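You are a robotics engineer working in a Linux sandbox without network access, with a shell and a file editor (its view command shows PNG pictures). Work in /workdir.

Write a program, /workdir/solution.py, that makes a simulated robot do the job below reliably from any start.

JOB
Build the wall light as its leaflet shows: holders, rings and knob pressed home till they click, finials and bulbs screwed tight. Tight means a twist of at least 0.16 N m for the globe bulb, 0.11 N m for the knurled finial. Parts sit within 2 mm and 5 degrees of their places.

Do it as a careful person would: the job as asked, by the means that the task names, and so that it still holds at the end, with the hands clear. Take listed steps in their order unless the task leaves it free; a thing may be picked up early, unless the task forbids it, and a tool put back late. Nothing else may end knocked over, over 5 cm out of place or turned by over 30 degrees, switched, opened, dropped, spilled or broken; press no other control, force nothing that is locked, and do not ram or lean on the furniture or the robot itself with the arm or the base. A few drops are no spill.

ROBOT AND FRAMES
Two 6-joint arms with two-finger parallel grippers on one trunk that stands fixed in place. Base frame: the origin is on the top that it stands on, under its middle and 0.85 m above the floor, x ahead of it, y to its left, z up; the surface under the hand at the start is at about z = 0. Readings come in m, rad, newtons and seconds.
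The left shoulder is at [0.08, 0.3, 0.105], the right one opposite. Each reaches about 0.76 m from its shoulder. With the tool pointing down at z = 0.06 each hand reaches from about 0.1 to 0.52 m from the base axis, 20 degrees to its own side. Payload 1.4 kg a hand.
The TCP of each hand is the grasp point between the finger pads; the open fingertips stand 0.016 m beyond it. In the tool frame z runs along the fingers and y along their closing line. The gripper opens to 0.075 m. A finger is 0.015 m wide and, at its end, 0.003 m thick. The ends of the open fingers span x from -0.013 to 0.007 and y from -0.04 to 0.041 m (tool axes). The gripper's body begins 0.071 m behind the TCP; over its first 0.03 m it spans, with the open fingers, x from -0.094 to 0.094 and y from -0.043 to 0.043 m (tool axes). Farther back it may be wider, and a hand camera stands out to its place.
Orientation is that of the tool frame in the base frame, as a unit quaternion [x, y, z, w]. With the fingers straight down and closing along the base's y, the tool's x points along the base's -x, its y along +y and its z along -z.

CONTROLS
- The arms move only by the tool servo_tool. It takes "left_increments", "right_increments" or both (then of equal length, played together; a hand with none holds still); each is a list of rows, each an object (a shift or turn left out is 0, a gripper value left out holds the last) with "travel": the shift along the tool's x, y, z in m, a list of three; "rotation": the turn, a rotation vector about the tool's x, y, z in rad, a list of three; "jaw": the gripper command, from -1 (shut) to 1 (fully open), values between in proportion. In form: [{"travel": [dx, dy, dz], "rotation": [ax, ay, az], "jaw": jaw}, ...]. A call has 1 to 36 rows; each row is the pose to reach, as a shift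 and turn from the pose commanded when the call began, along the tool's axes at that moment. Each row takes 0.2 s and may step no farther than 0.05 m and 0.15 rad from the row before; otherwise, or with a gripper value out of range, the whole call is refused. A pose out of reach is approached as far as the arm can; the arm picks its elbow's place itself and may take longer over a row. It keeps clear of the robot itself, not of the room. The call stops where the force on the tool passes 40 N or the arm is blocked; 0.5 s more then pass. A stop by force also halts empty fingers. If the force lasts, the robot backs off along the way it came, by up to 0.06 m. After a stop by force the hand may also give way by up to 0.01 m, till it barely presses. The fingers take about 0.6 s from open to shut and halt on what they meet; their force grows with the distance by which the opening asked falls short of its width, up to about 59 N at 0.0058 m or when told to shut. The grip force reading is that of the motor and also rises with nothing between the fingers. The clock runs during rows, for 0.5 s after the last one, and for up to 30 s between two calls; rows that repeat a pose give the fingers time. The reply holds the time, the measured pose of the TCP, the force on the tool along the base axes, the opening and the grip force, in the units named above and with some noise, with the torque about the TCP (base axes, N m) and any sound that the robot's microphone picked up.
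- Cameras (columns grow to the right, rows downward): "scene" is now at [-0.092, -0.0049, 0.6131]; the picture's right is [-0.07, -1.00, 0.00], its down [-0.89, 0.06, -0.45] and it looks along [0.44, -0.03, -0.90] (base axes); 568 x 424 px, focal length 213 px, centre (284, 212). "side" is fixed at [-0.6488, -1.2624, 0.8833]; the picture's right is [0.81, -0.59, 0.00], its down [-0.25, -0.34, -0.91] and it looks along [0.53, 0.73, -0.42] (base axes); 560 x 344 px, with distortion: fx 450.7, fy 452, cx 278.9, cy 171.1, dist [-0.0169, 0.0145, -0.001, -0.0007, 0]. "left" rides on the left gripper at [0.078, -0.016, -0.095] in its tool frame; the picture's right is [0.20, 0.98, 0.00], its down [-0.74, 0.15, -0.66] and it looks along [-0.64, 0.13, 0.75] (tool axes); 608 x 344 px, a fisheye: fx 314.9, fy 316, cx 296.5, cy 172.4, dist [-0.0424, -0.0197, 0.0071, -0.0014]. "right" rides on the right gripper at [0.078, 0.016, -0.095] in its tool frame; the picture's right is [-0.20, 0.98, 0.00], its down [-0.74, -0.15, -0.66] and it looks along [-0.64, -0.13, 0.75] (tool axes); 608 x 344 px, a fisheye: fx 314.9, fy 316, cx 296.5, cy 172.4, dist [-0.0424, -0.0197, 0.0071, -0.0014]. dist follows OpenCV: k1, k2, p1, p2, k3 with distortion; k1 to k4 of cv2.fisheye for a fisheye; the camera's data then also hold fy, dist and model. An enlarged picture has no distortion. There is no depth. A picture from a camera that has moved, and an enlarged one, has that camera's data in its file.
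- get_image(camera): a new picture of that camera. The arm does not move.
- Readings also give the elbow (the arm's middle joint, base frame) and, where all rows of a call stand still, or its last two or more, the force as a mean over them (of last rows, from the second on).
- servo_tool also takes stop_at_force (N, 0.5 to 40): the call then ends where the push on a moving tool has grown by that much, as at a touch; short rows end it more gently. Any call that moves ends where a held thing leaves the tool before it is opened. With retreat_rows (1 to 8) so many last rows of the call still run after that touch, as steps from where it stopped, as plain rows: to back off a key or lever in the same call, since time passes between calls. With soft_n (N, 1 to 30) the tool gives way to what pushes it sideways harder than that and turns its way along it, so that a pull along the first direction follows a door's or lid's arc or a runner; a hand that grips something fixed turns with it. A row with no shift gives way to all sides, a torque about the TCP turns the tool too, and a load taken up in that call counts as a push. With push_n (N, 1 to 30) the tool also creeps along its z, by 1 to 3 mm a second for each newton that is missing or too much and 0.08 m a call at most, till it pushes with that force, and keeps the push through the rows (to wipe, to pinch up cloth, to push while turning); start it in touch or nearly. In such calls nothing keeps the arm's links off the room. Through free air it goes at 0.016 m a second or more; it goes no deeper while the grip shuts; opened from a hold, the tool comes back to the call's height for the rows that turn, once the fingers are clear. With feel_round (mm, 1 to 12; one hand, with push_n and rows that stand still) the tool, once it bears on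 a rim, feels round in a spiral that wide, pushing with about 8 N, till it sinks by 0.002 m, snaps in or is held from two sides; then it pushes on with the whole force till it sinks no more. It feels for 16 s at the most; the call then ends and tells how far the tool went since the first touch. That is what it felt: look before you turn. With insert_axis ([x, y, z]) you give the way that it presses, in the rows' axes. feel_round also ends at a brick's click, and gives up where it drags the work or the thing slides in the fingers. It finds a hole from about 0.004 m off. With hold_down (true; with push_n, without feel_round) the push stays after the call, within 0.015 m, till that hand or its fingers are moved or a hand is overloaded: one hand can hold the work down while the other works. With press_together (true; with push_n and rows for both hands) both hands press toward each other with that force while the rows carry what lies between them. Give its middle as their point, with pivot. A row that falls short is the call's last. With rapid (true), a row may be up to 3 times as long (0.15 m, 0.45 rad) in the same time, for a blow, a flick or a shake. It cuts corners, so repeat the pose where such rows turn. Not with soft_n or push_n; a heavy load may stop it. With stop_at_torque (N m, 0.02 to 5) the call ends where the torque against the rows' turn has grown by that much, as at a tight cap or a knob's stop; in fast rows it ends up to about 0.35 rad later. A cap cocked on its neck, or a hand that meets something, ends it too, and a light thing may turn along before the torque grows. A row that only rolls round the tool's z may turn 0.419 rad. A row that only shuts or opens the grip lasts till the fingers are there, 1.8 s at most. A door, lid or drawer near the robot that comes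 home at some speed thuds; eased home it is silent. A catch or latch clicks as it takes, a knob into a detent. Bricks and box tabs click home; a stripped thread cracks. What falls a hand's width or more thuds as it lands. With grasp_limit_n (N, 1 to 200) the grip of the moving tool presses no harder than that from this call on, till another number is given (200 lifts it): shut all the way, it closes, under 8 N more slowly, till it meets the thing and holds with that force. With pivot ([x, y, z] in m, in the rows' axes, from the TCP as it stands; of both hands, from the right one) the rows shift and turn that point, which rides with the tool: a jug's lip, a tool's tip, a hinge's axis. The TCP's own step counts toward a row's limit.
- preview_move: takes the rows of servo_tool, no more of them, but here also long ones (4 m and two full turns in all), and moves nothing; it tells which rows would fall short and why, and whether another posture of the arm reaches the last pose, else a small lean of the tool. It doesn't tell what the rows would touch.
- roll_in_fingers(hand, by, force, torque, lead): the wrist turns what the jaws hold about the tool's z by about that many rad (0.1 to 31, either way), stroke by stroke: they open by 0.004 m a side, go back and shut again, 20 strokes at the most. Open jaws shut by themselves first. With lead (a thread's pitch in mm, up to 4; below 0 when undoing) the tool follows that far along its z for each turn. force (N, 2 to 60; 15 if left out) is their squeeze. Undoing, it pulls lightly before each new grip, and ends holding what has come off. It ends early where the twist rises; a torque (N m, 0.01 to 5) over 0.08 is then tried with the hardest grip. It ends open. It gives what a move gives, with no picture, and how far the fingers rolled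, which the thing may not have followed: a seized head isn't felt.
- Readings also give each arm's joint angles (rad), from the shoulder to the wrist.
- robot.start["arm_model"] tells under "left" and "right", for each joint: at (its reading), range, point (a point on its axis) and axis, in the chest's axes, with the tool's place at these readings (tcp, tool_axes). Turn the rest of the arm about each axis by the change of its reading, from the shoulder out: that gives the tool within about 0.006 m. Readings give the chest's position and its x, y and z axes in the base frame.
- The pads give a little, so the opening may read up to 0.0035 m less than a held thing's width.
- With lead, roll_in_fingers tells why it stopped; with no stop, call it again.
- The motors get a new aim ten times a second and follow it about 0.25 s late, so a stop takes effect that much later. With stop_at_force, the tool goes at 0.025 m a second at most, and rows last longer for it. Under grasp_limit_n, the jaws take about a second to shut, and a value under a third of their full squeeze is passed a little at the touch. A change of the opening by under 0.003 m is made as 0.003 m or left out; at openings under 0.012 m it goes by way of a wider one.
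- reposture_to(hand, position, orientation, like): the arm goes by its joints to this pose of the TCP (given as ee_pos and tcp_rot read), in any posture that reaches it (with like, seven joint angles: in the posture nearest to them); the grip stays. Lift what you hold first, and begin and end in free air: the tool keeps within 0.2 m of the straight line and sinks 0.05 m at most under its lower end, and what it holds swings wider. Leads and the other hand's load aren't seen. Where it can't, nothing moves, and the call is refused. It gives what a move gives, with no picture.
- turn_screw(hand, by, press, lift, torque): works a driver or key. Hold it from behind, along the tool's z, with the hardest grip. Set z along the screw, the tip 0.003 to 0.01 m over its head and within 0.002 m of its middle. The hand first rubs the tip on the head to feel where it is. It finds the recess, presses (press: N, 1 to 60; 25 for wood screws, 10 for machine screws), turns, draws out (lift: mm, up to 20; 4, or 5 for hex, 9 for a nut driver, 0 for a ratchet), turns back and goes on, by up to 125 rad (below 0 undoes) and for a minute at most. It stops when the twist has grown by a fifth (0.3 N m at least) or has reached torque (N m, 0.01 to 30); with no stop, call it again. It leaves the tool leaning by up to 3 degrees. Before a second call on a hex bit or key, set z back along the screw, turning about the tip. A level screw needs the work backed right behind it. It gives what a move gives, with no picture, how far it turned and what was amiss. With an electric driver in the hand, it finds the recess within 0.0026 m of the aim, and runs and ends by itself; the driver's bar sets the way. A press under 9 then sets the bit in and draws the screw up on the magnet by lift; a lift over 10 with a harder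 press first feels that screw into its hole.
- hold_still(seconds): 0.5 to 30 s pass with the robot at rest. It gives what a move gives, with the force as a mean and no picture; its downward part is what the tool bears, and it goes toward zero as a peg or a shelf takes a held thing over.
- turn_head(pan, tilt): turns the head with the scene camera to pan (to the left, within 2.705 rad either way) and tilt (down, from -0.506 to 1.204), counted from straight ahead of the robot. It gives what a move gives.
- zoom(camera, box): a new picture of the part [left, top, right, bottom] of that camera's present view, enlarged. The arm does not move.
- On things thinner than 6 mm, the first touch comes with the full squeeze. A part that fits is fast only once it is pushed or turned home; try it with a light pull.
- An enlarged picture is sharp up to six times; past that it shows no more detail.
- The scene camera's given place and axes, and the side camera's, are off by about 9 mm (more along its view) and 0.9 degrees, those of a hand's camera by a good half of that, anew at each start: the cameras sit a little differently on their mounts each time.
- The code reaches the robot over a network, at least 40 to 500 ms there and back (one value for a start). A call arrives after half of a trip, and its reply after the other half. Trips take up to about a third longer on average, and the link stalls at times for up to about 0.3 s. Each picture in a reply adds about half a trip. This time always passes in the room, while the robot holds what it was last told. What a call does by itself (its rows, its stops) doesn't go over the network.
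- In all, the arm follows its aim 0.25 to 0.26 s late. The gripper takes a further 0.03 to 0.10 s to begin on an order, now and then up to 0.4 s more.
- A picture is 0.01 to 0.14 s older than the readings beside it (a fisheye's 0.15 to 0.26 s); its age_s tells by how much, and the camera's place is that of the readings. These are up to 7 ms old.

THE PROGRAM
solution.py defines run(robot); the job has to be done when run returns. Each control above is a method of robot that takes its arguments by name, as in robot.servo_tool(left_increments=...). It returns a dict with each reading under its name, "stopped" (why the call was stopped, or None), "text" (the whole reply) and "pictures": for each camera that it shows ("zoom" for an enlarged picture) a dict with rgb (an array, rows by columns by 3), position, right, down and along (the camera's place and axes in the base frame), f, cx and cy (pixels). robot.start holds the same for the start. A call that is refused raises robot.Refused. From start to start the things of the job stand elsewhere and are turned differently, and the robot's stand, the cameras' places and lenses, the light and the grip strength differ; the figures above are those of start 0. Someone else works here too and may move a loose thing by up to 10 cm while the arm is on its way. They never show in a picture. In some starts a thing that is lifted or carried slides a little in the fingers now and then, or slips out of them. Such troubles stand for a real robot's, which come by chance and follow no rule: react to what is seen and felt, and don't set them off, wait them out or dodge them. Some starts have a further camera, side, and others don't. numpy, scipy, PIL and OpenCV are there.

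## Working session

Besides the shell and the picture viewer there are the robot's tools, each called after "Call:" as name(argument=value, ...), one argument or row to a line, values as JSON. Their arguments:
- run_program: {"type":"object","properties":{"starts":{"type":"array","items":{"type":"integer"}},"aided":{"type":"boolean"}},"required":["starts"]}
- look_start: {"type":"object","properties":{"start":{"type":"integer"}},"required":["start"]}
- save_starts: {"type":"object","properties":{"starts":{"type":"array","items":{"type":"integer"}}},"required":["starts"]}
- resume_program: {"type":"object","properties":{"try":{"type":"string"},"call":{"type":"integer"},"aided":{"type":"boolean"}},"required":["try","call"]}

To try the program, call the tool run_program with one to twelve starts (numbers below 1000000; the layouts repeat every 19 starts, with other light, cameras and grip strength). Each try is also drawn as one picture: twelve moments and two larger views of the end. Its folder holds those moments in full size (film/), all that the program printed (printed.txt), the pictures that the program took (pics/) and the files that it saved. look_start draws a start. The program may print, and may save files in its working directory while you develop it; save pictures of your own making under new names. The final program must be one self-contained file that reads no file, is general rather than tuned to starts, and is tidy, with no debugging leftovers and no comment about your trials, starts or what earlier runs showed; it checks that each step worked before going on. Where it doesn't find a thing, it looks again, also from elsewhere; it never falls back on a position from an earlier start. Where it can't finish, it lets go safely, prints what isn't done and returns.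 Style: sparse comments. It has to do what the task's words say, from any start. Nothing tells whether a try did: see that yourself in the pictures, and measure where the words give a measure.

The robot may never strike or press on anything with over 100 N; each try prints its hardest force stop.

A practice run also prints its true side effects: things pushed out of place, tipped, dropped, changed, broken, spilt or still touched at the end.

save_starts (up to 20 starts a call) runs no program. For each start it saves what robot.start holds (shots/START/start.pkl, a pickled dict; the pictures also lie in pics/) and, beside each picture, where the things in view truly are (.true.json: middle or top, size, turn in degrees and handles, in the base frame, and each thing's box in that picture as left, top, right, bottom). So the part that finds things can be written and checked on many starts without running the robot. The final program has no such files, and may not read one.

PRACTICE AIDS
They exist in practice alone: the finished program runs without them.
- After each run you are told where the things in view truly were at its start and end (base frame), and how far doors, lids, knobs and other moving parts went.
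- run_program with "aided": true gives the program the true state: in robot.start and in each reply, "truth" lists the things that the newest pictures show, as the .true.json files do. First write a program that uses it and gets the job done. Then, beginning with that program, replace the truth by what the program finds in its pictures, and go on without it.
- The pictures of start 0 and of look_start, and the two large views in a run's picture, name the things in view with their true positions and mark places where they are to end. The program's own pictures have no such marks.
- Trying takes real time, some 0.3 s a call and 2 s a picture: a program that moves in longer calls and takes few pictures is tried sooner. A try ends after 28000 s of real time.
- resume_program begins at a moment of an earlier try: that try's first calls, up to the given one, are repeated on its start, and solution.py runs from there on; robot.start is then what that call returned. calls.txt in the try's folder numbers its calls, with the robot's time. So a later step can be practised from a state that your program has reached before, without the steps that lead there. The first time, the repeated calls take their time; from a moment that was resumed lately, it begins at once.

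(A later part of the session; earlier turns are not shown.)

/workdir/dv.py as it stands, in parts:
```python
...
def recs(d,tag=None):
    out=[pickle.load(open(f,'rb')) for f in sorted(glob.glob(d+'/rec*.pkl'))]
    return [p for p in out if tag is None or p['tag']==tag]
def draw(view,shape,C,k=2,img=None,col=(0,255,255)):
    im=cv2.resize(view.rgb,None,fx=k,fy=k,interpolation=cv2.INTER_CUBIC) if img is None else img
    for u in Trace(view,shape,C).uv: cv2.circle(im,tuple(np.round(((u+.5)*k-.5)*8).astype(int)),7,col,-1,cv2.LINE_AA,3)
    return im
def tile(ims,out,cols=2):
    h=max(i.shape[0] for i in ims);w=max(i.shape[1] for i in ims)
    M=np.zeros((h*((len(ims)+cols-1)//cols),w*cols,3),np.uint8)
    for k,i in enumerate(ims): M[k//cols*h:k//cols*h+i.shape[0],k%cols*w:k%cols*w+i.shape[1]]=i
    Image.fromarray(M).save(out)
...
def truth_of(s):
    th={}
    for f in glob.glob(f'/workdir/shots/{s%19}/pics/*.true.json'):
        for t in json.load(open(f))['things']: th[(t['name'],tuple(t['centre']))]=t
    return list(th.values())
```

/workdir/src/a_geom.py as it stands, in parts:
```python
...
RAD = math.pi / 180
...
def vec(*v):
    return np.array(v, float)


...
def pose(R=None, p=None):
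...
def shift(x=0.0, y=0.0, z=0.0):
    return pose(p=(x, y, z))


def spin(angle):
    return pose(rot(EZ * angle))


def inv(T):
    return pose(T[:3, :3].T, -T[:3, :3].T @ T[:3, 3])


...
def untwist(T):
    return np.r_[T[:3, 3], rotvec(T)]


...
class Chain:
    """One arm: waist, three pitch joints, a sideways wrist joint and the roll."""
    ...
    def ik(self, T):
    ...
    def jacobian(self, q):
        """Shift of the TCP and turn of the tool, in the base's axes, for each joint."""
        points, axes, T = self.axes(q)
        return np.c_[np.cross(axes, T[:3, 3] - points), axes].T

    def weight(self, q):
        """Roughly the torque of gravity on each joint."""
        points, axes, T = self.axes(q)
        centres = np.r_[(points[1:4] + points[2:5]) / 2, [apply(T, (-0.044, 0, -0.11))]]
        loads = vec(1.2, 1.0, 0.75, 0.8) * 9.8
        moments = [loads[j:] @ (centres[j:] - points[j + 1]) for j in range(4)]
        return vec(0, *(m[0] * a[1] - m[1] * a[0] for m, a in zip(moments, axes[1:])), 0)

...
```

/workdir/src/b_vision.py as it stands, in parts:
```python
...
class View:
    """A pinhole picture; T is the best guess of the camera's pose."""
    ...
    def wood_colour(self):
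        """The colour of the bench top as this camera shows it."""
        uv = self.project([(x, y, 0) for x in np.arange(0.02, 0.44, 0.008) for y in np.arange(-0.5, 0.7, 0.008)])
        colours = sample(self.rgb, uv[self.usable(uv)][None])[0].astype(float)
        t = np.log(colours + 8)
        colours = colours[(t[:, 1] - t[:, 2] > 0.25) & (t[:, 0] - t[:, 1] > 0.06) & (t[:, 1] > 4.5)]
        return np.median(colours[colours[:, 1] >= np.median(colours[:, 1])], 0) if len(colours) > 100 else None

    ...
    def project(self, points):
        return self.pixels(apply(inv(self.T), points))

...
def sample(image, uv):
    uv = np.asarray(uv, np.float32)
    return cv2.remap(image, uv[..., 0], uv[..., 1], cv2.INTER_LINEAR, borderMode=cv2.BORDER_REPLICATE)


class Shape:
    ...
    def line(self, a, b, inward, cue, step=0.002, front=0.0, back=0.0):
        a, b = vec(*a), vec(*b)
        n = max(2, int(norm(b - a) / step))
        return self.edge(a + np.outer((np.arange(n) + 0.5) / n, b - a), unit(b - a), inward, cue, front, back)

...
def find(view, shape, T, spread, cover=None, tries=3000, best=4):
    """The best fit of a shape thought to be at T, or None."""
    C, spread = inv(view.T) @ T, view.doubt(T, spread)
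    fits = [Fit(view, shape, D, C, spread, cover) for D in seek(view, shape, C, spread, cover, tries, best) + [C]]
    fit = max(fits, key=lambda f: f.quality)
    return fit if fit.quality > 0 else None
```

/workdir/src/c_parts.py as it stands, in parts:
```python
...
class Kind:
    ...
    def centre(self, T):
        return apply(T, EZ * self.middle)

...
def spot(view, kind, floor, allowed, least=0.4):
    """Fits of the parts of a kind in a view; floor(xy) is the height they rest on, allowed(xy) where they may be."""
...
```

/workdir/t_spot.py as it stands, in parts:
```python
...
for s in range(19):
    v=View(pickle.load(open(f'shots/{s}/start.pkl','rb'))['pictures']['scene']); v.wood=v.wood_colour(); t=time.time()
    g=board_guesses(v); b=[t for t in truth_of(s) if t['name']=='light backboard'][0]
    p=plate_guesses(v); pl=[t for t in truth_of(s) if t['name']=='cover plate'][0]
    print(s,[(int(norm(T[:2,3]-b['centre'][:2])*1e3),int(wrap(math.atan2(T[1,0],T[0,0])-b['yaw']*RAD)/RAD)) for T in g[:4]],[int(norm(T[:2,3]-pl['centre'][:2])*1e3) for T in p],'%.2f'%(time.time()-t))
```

```bash
cd /workdir; cat > t_tiles.py <<'E'
exec(open('dv.py').read())
s=sys.argv[1]
R=[p for p in recs(f'runs/008_start{s}') if p['tag'].startswith('survey')]
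for p in R: print(p['tag'],p['box'],p['rgb'].shape,round(p['f']))
tile([p['rgb'] for p in R],'tmp/a.png',3)
E
python3 t_tiles.py 9
```

```text
surveyA [np.float64(160.9376480090819), np.float64(165.56653979339592), np.float64(288.1982258759706), np.float64(268.36923499569735)] (424, 568, 3) 886
surveyA [np.float64(203.55656544996793), np.float64(126.522228807846), np.float64(312.3983367800393), np.float64(204.65307014389933)] (424, 568, 3) 1121
surveyA [np.float64(96.17960835543957), np.float64(143.17321191338408), np.float64(219.10247631588533), np.float64(231.3071729450136)] (424, 568, 3) 984
surveyA [np.float64(143.88371390616587), np.float64(108.7942754262677), np.float64(249.71131103034887), np.float64(177.08395311048588)] (424, 568, 3) 1142
surveyB [np.float64(328.55455826656464), np.float64(221.22672681017457), np.float64(463.3684788378872), np.float64(367.0582702193535)] (424, 568, 3) 619
surveyB [np.float64(352.64747854294984), np.float64(169.47118772558744), np.float64(466.59387991390037), np.float64(274.9790255553107)] (424, 568, 3) 852
surveyB [np.float64(237.26179808707195), np.float64(191.3130135123387), np.float64(368.6108011158199), np.float64(312.8050418908301)] (424, 568, 3) 741
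surveyB [np.float64(272.38394216211606), np.float64(146.58349640170027), np.float64(384.0087453534396), np.float64(236.8590249229064)] (424, 568, 3) 1004
surveyB [np.float64(160.9376480090819), np.float64(165.56653979339592), np.float64(288.1982258759706), np.float64(268.36923499569735)] (424, 568, 3) 886
surveyB [np.float64(203.55656544996793), np.float64(126.522228807846), np.float64(312.3983367800393), np.float64(204.65307014389933)] (424, 568, 3) 1121
```

View /workdir/tmp/a.png

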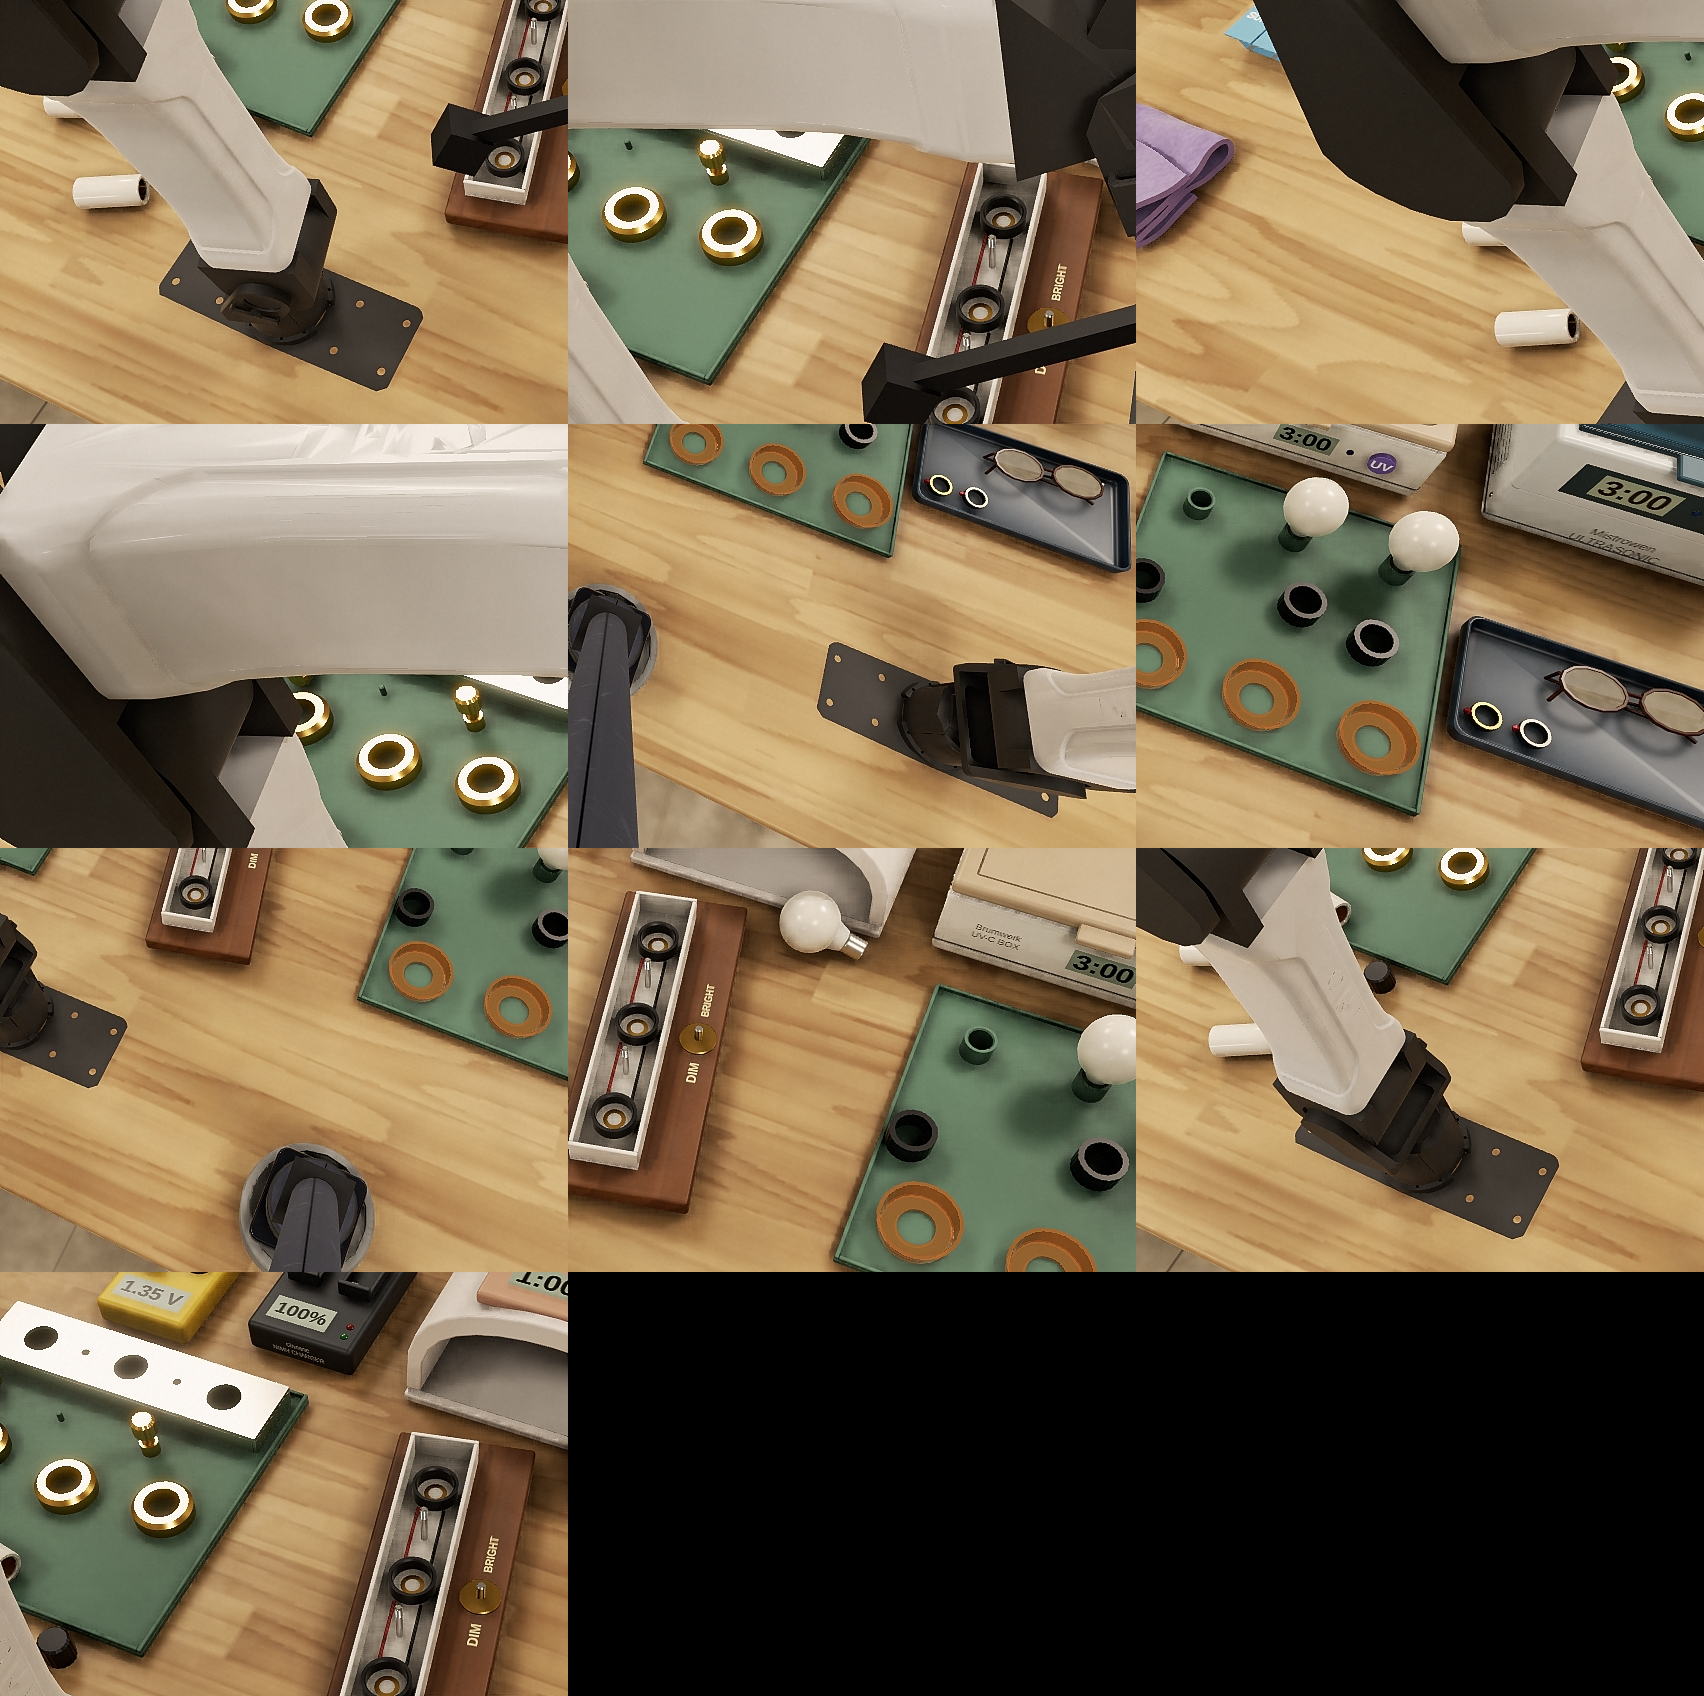

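```bash
cd /workdir; cat > t_k3.py <<'E'
exec(open('dv.py').read())
st=pickle.load(open('shots/0/start.pkl','rb'))
for s in (0,2,5,9):
  for name in ('left','right'):
    R=[p for p in recs(f'runs/008_start{s}','board') if p['cam']==name]
    if not R: continue
    ch=Chain(st['arm_model'][name],vec(*st['chest position']))
    X=[];Y=[];G=[]
    for p in R:
        q=ch.ik(p['read']); qc=ch.ik(p['cmd']); r=p['r']
        w=np.r_[r[name+'_ft_force'],r[name+'_ft_torque']]
        X.append(qc-q); Y.append(-ch.jacobian(q).T@w); G.append(ch.weight(q))
    X,Y,G=map(np.array,(X,Y,G))
    out=[]
    for j in range(6):
        k=np.polyfit(X[:,j],Y[:,j],1); res=Y[:,j]-np.polyval(k,X[:,j])
        out.append('%.0f(%.2f r%.2f s%.2f)'%(k[0],k[1],res.std(),Y[:,j].std()))
    print(s,name,len(R),*out)
print(R[0]['r'])
E
python3 t_k3.py
```

```text
0 left 36 34(-0.08 r0.49 s0.54) -37(-0.10 r0.41 s0.52) 120(-0.17 r0.75 s1.36) -29(-0.18 r0.82 s0.85) -4(0.02 r0.19 s0.20) 5(0.02 r0.17 s0.18)
0 right 16 42(0.06 r0.30 s0.36) -9(-0.08 r0.46 s0.47) 90(-0.21 r0.54 s1.01) -50(-0.09 r0.46 s0.62) -13(0.06 r0.08 s0.14) 7(-0.03 r0.11 s0.12)
2 left 36 17(0.04 r0.28 s0.31) -3(-0.03 r0.33 s0.33) 48(-0.04 r0.77 s0.94) -0(-0.09 r0.58 s0.58) -10(-0.01 r0.14 s0.17) 3(0.01 r0.10 s0.11)
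2 right 16 16(0.13 r0.38 s0.38) -23(-0.22 r0.44 s0.49) 69(-0.42 r0.64 s1.04) -31(-0.12 r0.58 s0.68) -2(-0.02 r0.16 s0.16) -1(-0.04 r0.08 s0.08)
5 left 36 30(0.01 r0.34 s0.38) -7(-0.17 r0.37 s0.37) 81(-0.18 r0.65 s1.00) -32(-0.10 r0.56 s0.60) -1(-0.05 r0.18 s0.18) 6(-0.01 r0.11 s0.12)
5 right 16 70(0.23 r0.59 s0.67) -39(-0.25 r0.78 s0.94) 129(0.14 r1.35 s1.98) -113(-0.25 r1.14 s1.51) -8(-0.10 r0.17 s0.18) -6(0.12 r0.24 s0.24)
9 left 23 14(0.03 r0.45 s0.46) -0(-0.01 r0.34 s0.34) 84(-0.30 r0.61 s1.04) -24(-0.20 r0.49 s0.53) -6(-0.00 r0.24 s0.25) -3(0.02 r0.12 s0.12)
9 right 16 65(-0.00 r0.77 s0.80) -27(-0.30 r0.62 s0.68) 86(-0.57 r0.88 s1.38) -60(-0.43 r0.84 s1.05) 3(-0.10 r0.16 s0.16) 5(0.00 r0.13 s0.14)
{'stopped': None, 'time_s': 121.1, 'left_ee_pos': [0.1369, 0.5714, 0.2178], 'left_tcp_rot': [-0.593, 0.782, 0.117, 0.154], 'left_ft_force': [-0.2, -2.6, -3.5], 'left_ft_torque': [0.03, 0.0, 0.07], 'left_opening': 0.0749, 'left_grip_force': 0.0, 'left_joint angles': [-1.293, -0.093, 0.0, 1.543, 1.302, 1.574, 0.002], 'left_elbow': [0.059, 0.296, 0.368], 'right_ee_pos': [0.3067, 0.0041, 0.2679], 'right_tcp_rot': [0.387, 0.776, 0.494, -0.061], 'right_ft_force': [2.0, 0.9, 1.4], 'right_ft_torque': [-0.1, 0.01, -0.05], 'right_opening': 0.0749, 'right_grip_force': 0.0, 'right_joint angles': [0.564, -0.229, 0.0, 1.99, 0.45, 1.009, 1.778], 'right_elbow': [0.0261, -0.3209, 0.362], "right joints allow a turn about the tool's z of": [0.175, -4.014], 'chest position': [-0.0001, 0.0001, 0.105], 'chest axes': [[1.0, 0.0, 0.0], [0.0, 1.0, 0.0], [0.0, 0.0, 1.0]], 'head pan, tilt': [0.428, 1.072]}
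```

```bash
cd /workdir; cat > t_spot2.py <<'E'
exec(open('dv.py').read())
s=int(sys.argv[1])
R=[p for p in recs(f'runs/008_start{s}') if p['tag']=='surveyB']
tr=truth_of(s); y0=[t for t in tr if t['name']=='cover plate'][0]['centre'][1]-.29
b=[t for t in tr if t['name']=='light backboard'][0]; B=shift(*b['centre'][:2])@spin(b['yaw']*RAD)
def allowed(xy):
    xy=np.asarray(xy); l=(xy-B[:2,3])@B[:2,:2]
    return (xy[...,0]>0)&(xy[...,0]<.47)&(abs(xy[...,1]-y0)<.45)&~((abs(l)<(.135,.05)).all(-1))
floor=lambda xy:.005 if .19<xy[0]<.44 and .16<abs(xy[1]-y0)<.44 else 0
ims=[]
cols=[(255,0,0),(0,255,255),(0,0,255),(0,255,0),(255,0,255),(255,128,0),(255,255,0)]
w=View(pickle.load(open(f'shots/{s}/start.pkl','rb'))['pictures']['scene']).wood_colour()
for p in R:
    v=View(p); v.wood=w; v.cov=np.diag([.0,.0,.005,0,0,0])**2; im=v.rgb.copy()
    for k,c in zip(ROUND_KINDS,cols):
        t=time.time(); fs=spot(v,k,floor,allowed,.3)
        if fs or time.time()-t>.3: print(k.name,'%.2f'%(time.time()-t),[(*(k.centre(f.T)*1e3).round().astype(int).tolist(),round(f.score,2)) for f in fs])
        for f in fs:
            im=draw(v,k.shape,inv(v.T)@f.T,1,im,c)
            cv2.putText(im,'%.2f'%f.score,tuple(v.project(k.centre(f.T)).astype(int)),0,.5,c,2)
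    ims.append(im); print()
tile(ims,'tmp/a.png',3)
E
OMP_NUM_THREADS=1 python3 t_spot2.py 9
```

```text
holder 0.37 []
shade 0.10 [(238, -195, 8, np.float64(1.0)), (237, -108, 5, np.float64(0.82)), (234, -20, 8, np.float64(0.67))]
ring 0.23 [(29, 19, 7, np.float64(0.33)), (29, -14, 6, np.float64(0.3)), (313, -175, 16, np.float64(0.85))]
bulb 0.45 [(321, -180, 27, np.float64(0.31))]
knob 0.57 [(31, 27, 11, np.float64(0.44)), (38, 6, 10, np.float64(0.52)), (32, -28, 11, np.float64(0.47)), (319, -179, 17, np.float64(0.86)), (10, -20, 11, np.float64(0.36)), (325, -235, 14, np.float64(0.6)), (282, -246, 4, np.float64(0.54))]

holder 0.79 [(420, -182, 18, np.float64(0.4)), (438, -110, 18, np.float64(0.4)), (420, -107, 16, np.float64(0.33)), (420, -108, 16, np.float64(0.31))]
shade 0.11 [(237, -194, 9, np.float64(0.89)), (236, -107, 7, np.float64(0.82)), (234, -20, 8, np.float64(1.0))]
ring 0.26 [(295, 4, 11, np.float64(0.99)), (325, -119, 13, np.float64(0.75)), (313, -176, 14, np.float64(0.76))]
bulb 0.83 [(412, -192, 31, np.float64(0.74)), (410, -105, 31, np.float64(0.8))]
knob 0.53 [(299, 4, 15, np.float64(0.77)), (330, -120, 15, np.float64(0.56)), (306, -236, 13, np.float64(0.62)), (274, -247, 10, np.float64(0.56)), (317, -178, 16, np.float64(0.65)), (331, -234, 16, np.float64(0.56)), (386, -181, 16, np.float64(0.52)), (382, -99, 17, np.float64(0.53))]

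holder 0.27 [(7, -51, 12, np.float64(0.37))]
shade 0.08 [(236, -108, 6, np.float64(0.9)), (235, -20, 6, np.float64(0.9))]
ring 0.26 [(100, 321, 10, np.float64(0.37)), (25, 23, 6, np.float64(0.34)), (54, 277, 11, np.float64(0.38)), (324, -119, 15, np.float64(0.83)), (295, 4, 10, np.float64(0.96)), (33, 276, 11, np.float64(0.37))]
bulb 0.52 [(388, -99, 56, np.float64(0.82))]
knob 0.57 [(100, 319, 4, np.float64(0.65)), (83, 317, 12, np.float64(0.74)), (74, 290, 8, np.float64(0.43)), (51, 289, 7, np.float64(0.32)), (51, 259, 10, np.float64(0.45)), (31, 26, 11, np.float64(0.5)), (38, -10, 9, np.float64(0.47)), (25, 12, 16, np.float64(0.38)), (8, -35, 19, np.float64(0.47))]

holder 0.58 [(434, -101, 18, np.float64(0.31)), (444, 129, 15, np.float64(0.53)), (465, 265, 12, np.float64(0.74)), (467, 188, 12, np.float64(0.4))]
shade 0.07 [(234, -107, 10, np.float64(1.0)), (234, -20, 7, np.float64(0.86))]
ring 0.26 [(326, -119, 12, np.float64(0.76)), (296, 4, 9, np.float64(0.9)), (448, -72, 10, np.float64(0.31))]
bulb 1.03 [(411, -105, 29, np.float64(0.75)), (441, 132, 19, np.float64(0.97)), (444, 133, 16, np.float64(0.97)), (469, 246, 24, np.float64(0.44))]
knob 0.45 [(299, 4, 15, np.float64(0.62)), (329, -120, 15, np.float64(0.5)), (384, -99, 16, np.float64(0.5)), (324, -118, 22, np.float64(0.54)), (271, 13, 16, np.float64(0.52)), (385, -19, 14, np.float64(0.66))]

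holder 0.56 [(200, 486, 19, np.float64(0.43)), (70, 362, 12, np.float64(0.38)), (69, 457, 18, np.float64(0.6)), (121, 517, 13, np.float64(0.4)), (166, 447, 14, np.float64(0.32)), (122, 380, 13, np.float64(0.31)), (60, 384, 11, np.float64(0.35))]
finial 0.54 [(286, 402, 15, np.float64(0.33)), (273, 398, 13, np.float64(0.3))]
ring 0.16 [(54, 274, 9, np.float64(0.35)), (46, 336, 9, np.float64(0.31))]
bulb 1.13 [(106, 368, 25, np.float64(0.3)), (150, 421, 23, np.float64(0.31))]
knob 0.27 [(155, 565, 4, np.float64(0.52)), (98, 317, 7, np.float64(0.7)), (72, 338, 10, np.float64(0.41)), (82, 313, 12, np.float64(0.47))]

holder 0.48 [(376, 440, 20, np.float64(0.42)), (373, 518, 17, np.float64(0.45)), (394, 381, 20, np.float64(0.59)), (400, 481, 17, np.float64(0.36)), (396, 562, 18, np.float64(0.39))]
finial 0.90 [(466, 474, 12, np.float64(0.52)), (430, 516, 14, np.float64(0.41)), (345, 448, 17, np.float64(0.61))]
rosette 0.19 [(461, 534, 5, np.float64(0.32))]
ring 0.23 [(435, 166, 8, np.float64(0.47)), (457, 349, 6, np.float64(0.38))]
bulb 1.19 [(377, 438, 28, np.float64(0.44)), (374, 514, 28, np.float64(0.42)), (144, 435, 23, np.float64(0.38)), (373, 560, 28, np.float64(0.4)), (377, 388, 29, np.float64(0.39)), (470, 246, 24, np.float64(0.35)), (462, 494, 27, np.float64(0.53))]
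knob 0.49 [(160, 401, 10, np.float64(0.69)), (468, 418, 10, np.float64(0.56)), (464, 352, 4, np.float64(0.48)), (288, 399, 15, np.float64(0.58)), (463, 377, 10, np.float64(0.4)), (407, 359, 11, np.float64(0.38)), (410, 167, 10, np.float64(0.47))]
```

View /workdir/tmp/a.png

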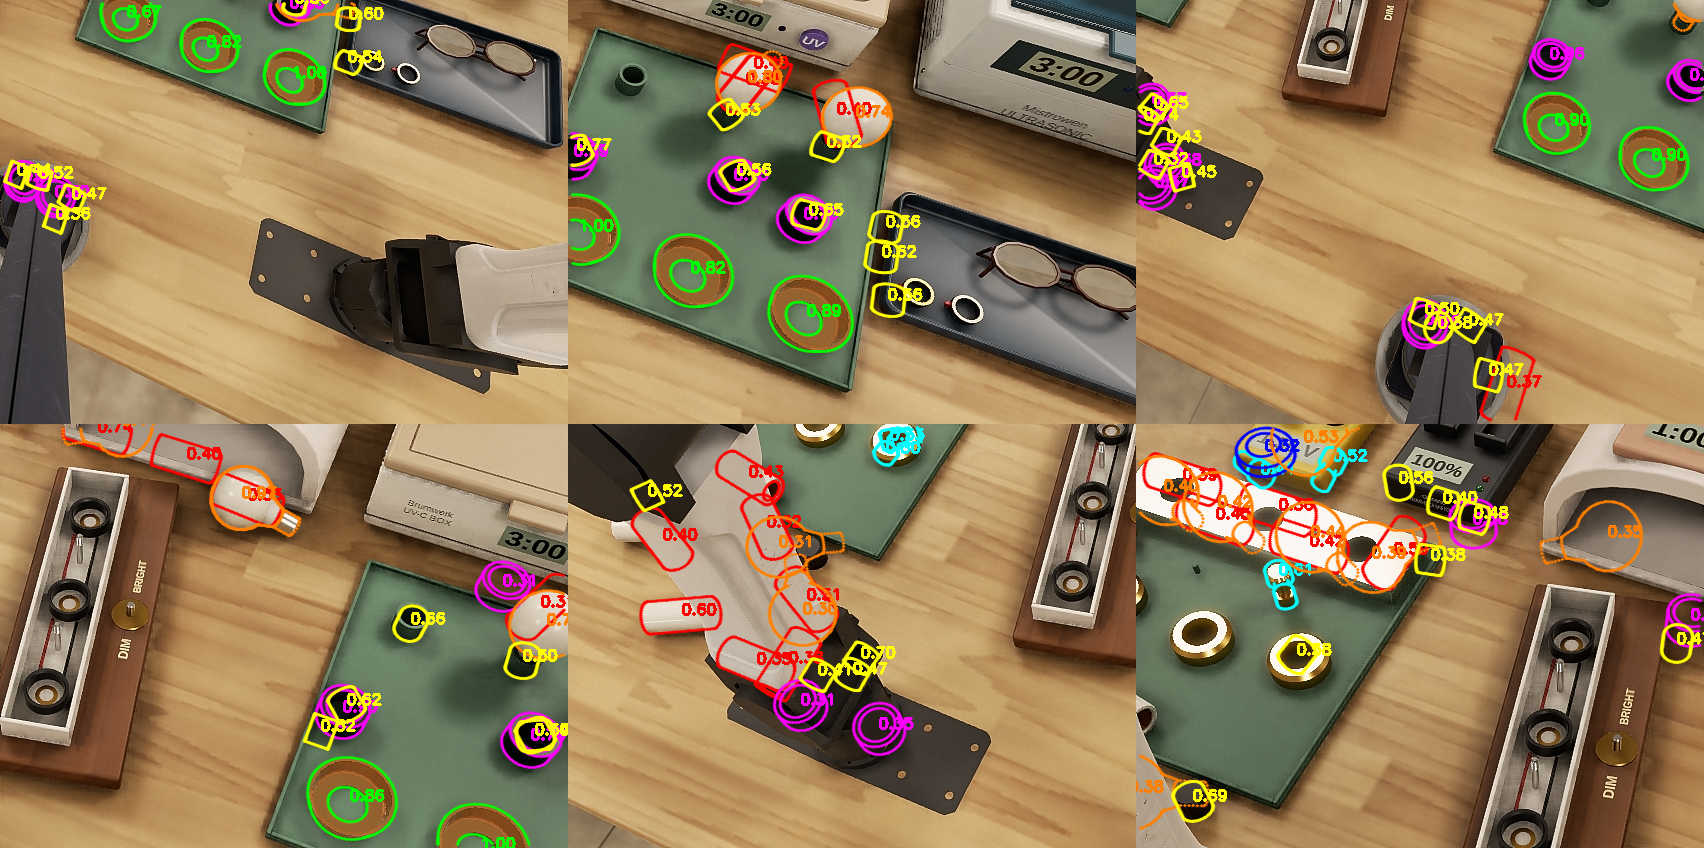

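```bash
cd /workdir; cat > t_tray.py <<'E'
exec(open('dv.py').read())
ims=[]
for s in (0,2,17):
    R=[p for p in recs(f'runs/008_start{s}') if p['tag']=='surveyB']
    tr=truth_of(s); y0=[t for t in tr if t['name']=='cover plate'][0]['centre'][1]-.29
    b=[t for t in tr if t['name']=='light backboard'][0]; B=shift(*b['centre'][:2])@spin(b['yaw']*RAD)
    v=View(R[3]); f=find(v,BOARD,B,np.diag([.012,.012,.012,.02,.02,.02]),tries=6000)
    print(f.quality,untwist(inv(B)@f.T))
    fix=pose(p=B[:3,3]-f.T[:3,3])
    for (i,ya,yb) in ((5,y0+.14,y0+.46),(1,y0-.46,y0-.14)):
        v=View(R[i]); v.T=fix@v.told
        xs=np.arange(.48,.16,-.0005); ys=np.arange(yb,ya,-.0005)[:640]
        P=np.stack(np.meshgrid(xs,ys,[.005],indexing='ij'),-1)[:,:,0]
        im=sample(v.rgb,v.project(P)).copy()
        for k in range(0,640,40):
            cv2.line(im,(k,0),(k,8),(255,0,0));cv2.line(im,(0,k),(8,k),(255,0,0))
            cv2.putText(im,'%d'%round((yb-y0)*1e3-k/2),(k,20),0,.33,(255,0,0)); cv2.putText(im,'%d'%(480-k/2),(10,k+4),0,.33,(255,0,0))
        ims.append(im)
tile([ims[i] for i in (0,2,4,1,3,5)],'tmp/a.png',3)
E
OMP_NUM_THREADS=1 python3 t_tray.py; python3 - <<'E'
import json,glob
for f in glob.glob('/workdir/shots/0/pics/*.true.json'):
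    d=json.load(open(f)); print(f,[k for k in d]); 
    for t in d['things'][:3]: print(t)
E
```

```text
0.8064952638700947 [ 0.0052 -0.02   -0.0076 -0.0231 -0.01    0.0083]
0.8967320261437909 [ 0.0049 -0.0008 -0.0064  0.0017 -0.0068  0.0091]
0.8839080459770114 [ 0.01    0.0012  0.0042  0.0024  0.0086 -0.0041]
/workdir/shots/0/pics/000_side.true.json ['time_s', 'things']
{'name': 'light backboard', 'centre': [0.351, -0.002, 0.027], 'size': [0.27, 0.1, 0.053], 'yaw': -78.0, 'tilt': 0, 'foot_top_z': [0.0, 0.053], 'box': [263, 180, 330, 216]}
{'name': 'rosette', 'centre': [0.328, 0.198, 0.011], 'size': [0.044, 0.044, 0.012], 'yaw': 145.0, 'tilt': 0, 'foot_top_z': [0.005, 0.017], 'box': [259, 178, 268, 185]}
{'name': 'amber shade', 'centre': [0.238, -0.224, 0.012], 'size': [0.058, 0.058, 0.014], 'yaw': -90.0, 'tilt': 0, 'foot_top_z': [0.005, 0.019], 'box': [302, 225, 318, 236]}
/workdir/shots/0/pics/000_scene.true.json ['time_s', 'things']
{'name': 'light backboard', 'centre': [0.351, -0.002, 0.027], 'size': [0.27, 0.1, 0.053], 'yaw': -78.0, 'tilt': 0, 'foot_top_z': [0.0, 0.053], 'box': [236, 160, 319, 204]}
{'name': 'rosette', 'centre': [0.328, 0.198, 0.011], 'size': [0.044, 0.044, 0.012], 'yaw': 145.0, 'tilt': 0, 'foot_top_z': [0.005, 0.017], 'box': [212, 185, 226, 198]}
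{'name': 'amber shade', 'centre': [0.238, -0.224, 0.012], 'size': [0.058, 0.058, 0.014], 'yaw': -90.0, 'tilt': 0, 'foot_top_z': [0.005, 0.019], 'box': [339, 196, 358, 212]}
/workdir/shots/0/pics/000_right.true.json ['time_s', 'things']
{'name': 'light backboard', 'centre': [0.351, -0.002, 0.027], 'size': [0.27, 0.1, 0.053], 'yaw': -78.0, 'tilt': 0, 'foot_top_z': [0.0, 0.053], 'box': [435, -106, 624, 123]}
{'name': 'rosette', 'centre': [0.328, 0.198, 0.011], 'size': [0.044, 0.044, 0.012], 'yaw': 145.0, 'tilt': 0, 'foot_top_z': [0.005, 0.017]}
{'name': 'amber shade', 'centre': [0.238, -0.224, 0.012], 'size': [0.058, 0.058, 0.014], 'yaw': -90.0, 'tilt': 0, 'foot_top_z': [0.005, 0.019], 'box': [300, -159, 414, -103]}
/workdir/shots/0/pics/000_left.true.json ['time_s', 'things']
{'name': 'light backboard', 'centre': [0.351, -0.002, 0.027], 'size': [0.27, 0.1, 0.053], 'yaw': -78.0, 'tilt': 0, 'foot_top_z': [0.0, 0.053], 'box': [-22, -128, 173, 70]}
{'name': 'rosette', 'centre': [0.328, 0.198, 0.011], 'size': [0.044, 0.044, 0.012], 'yaw': 145.0, 'tilt': 0, 'foot_top_z': [0.005, 0.017], 'box': [147, -74, 227, -3]}
{'name': 'amber shade', 'centre': [0.238, -0.224, 0.012], 'size': [0.058, 0.058, 0.014], 'yaw': -90.0, 'tilt': 0, 'foot_top_z': [0.005, 0.019]}
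```

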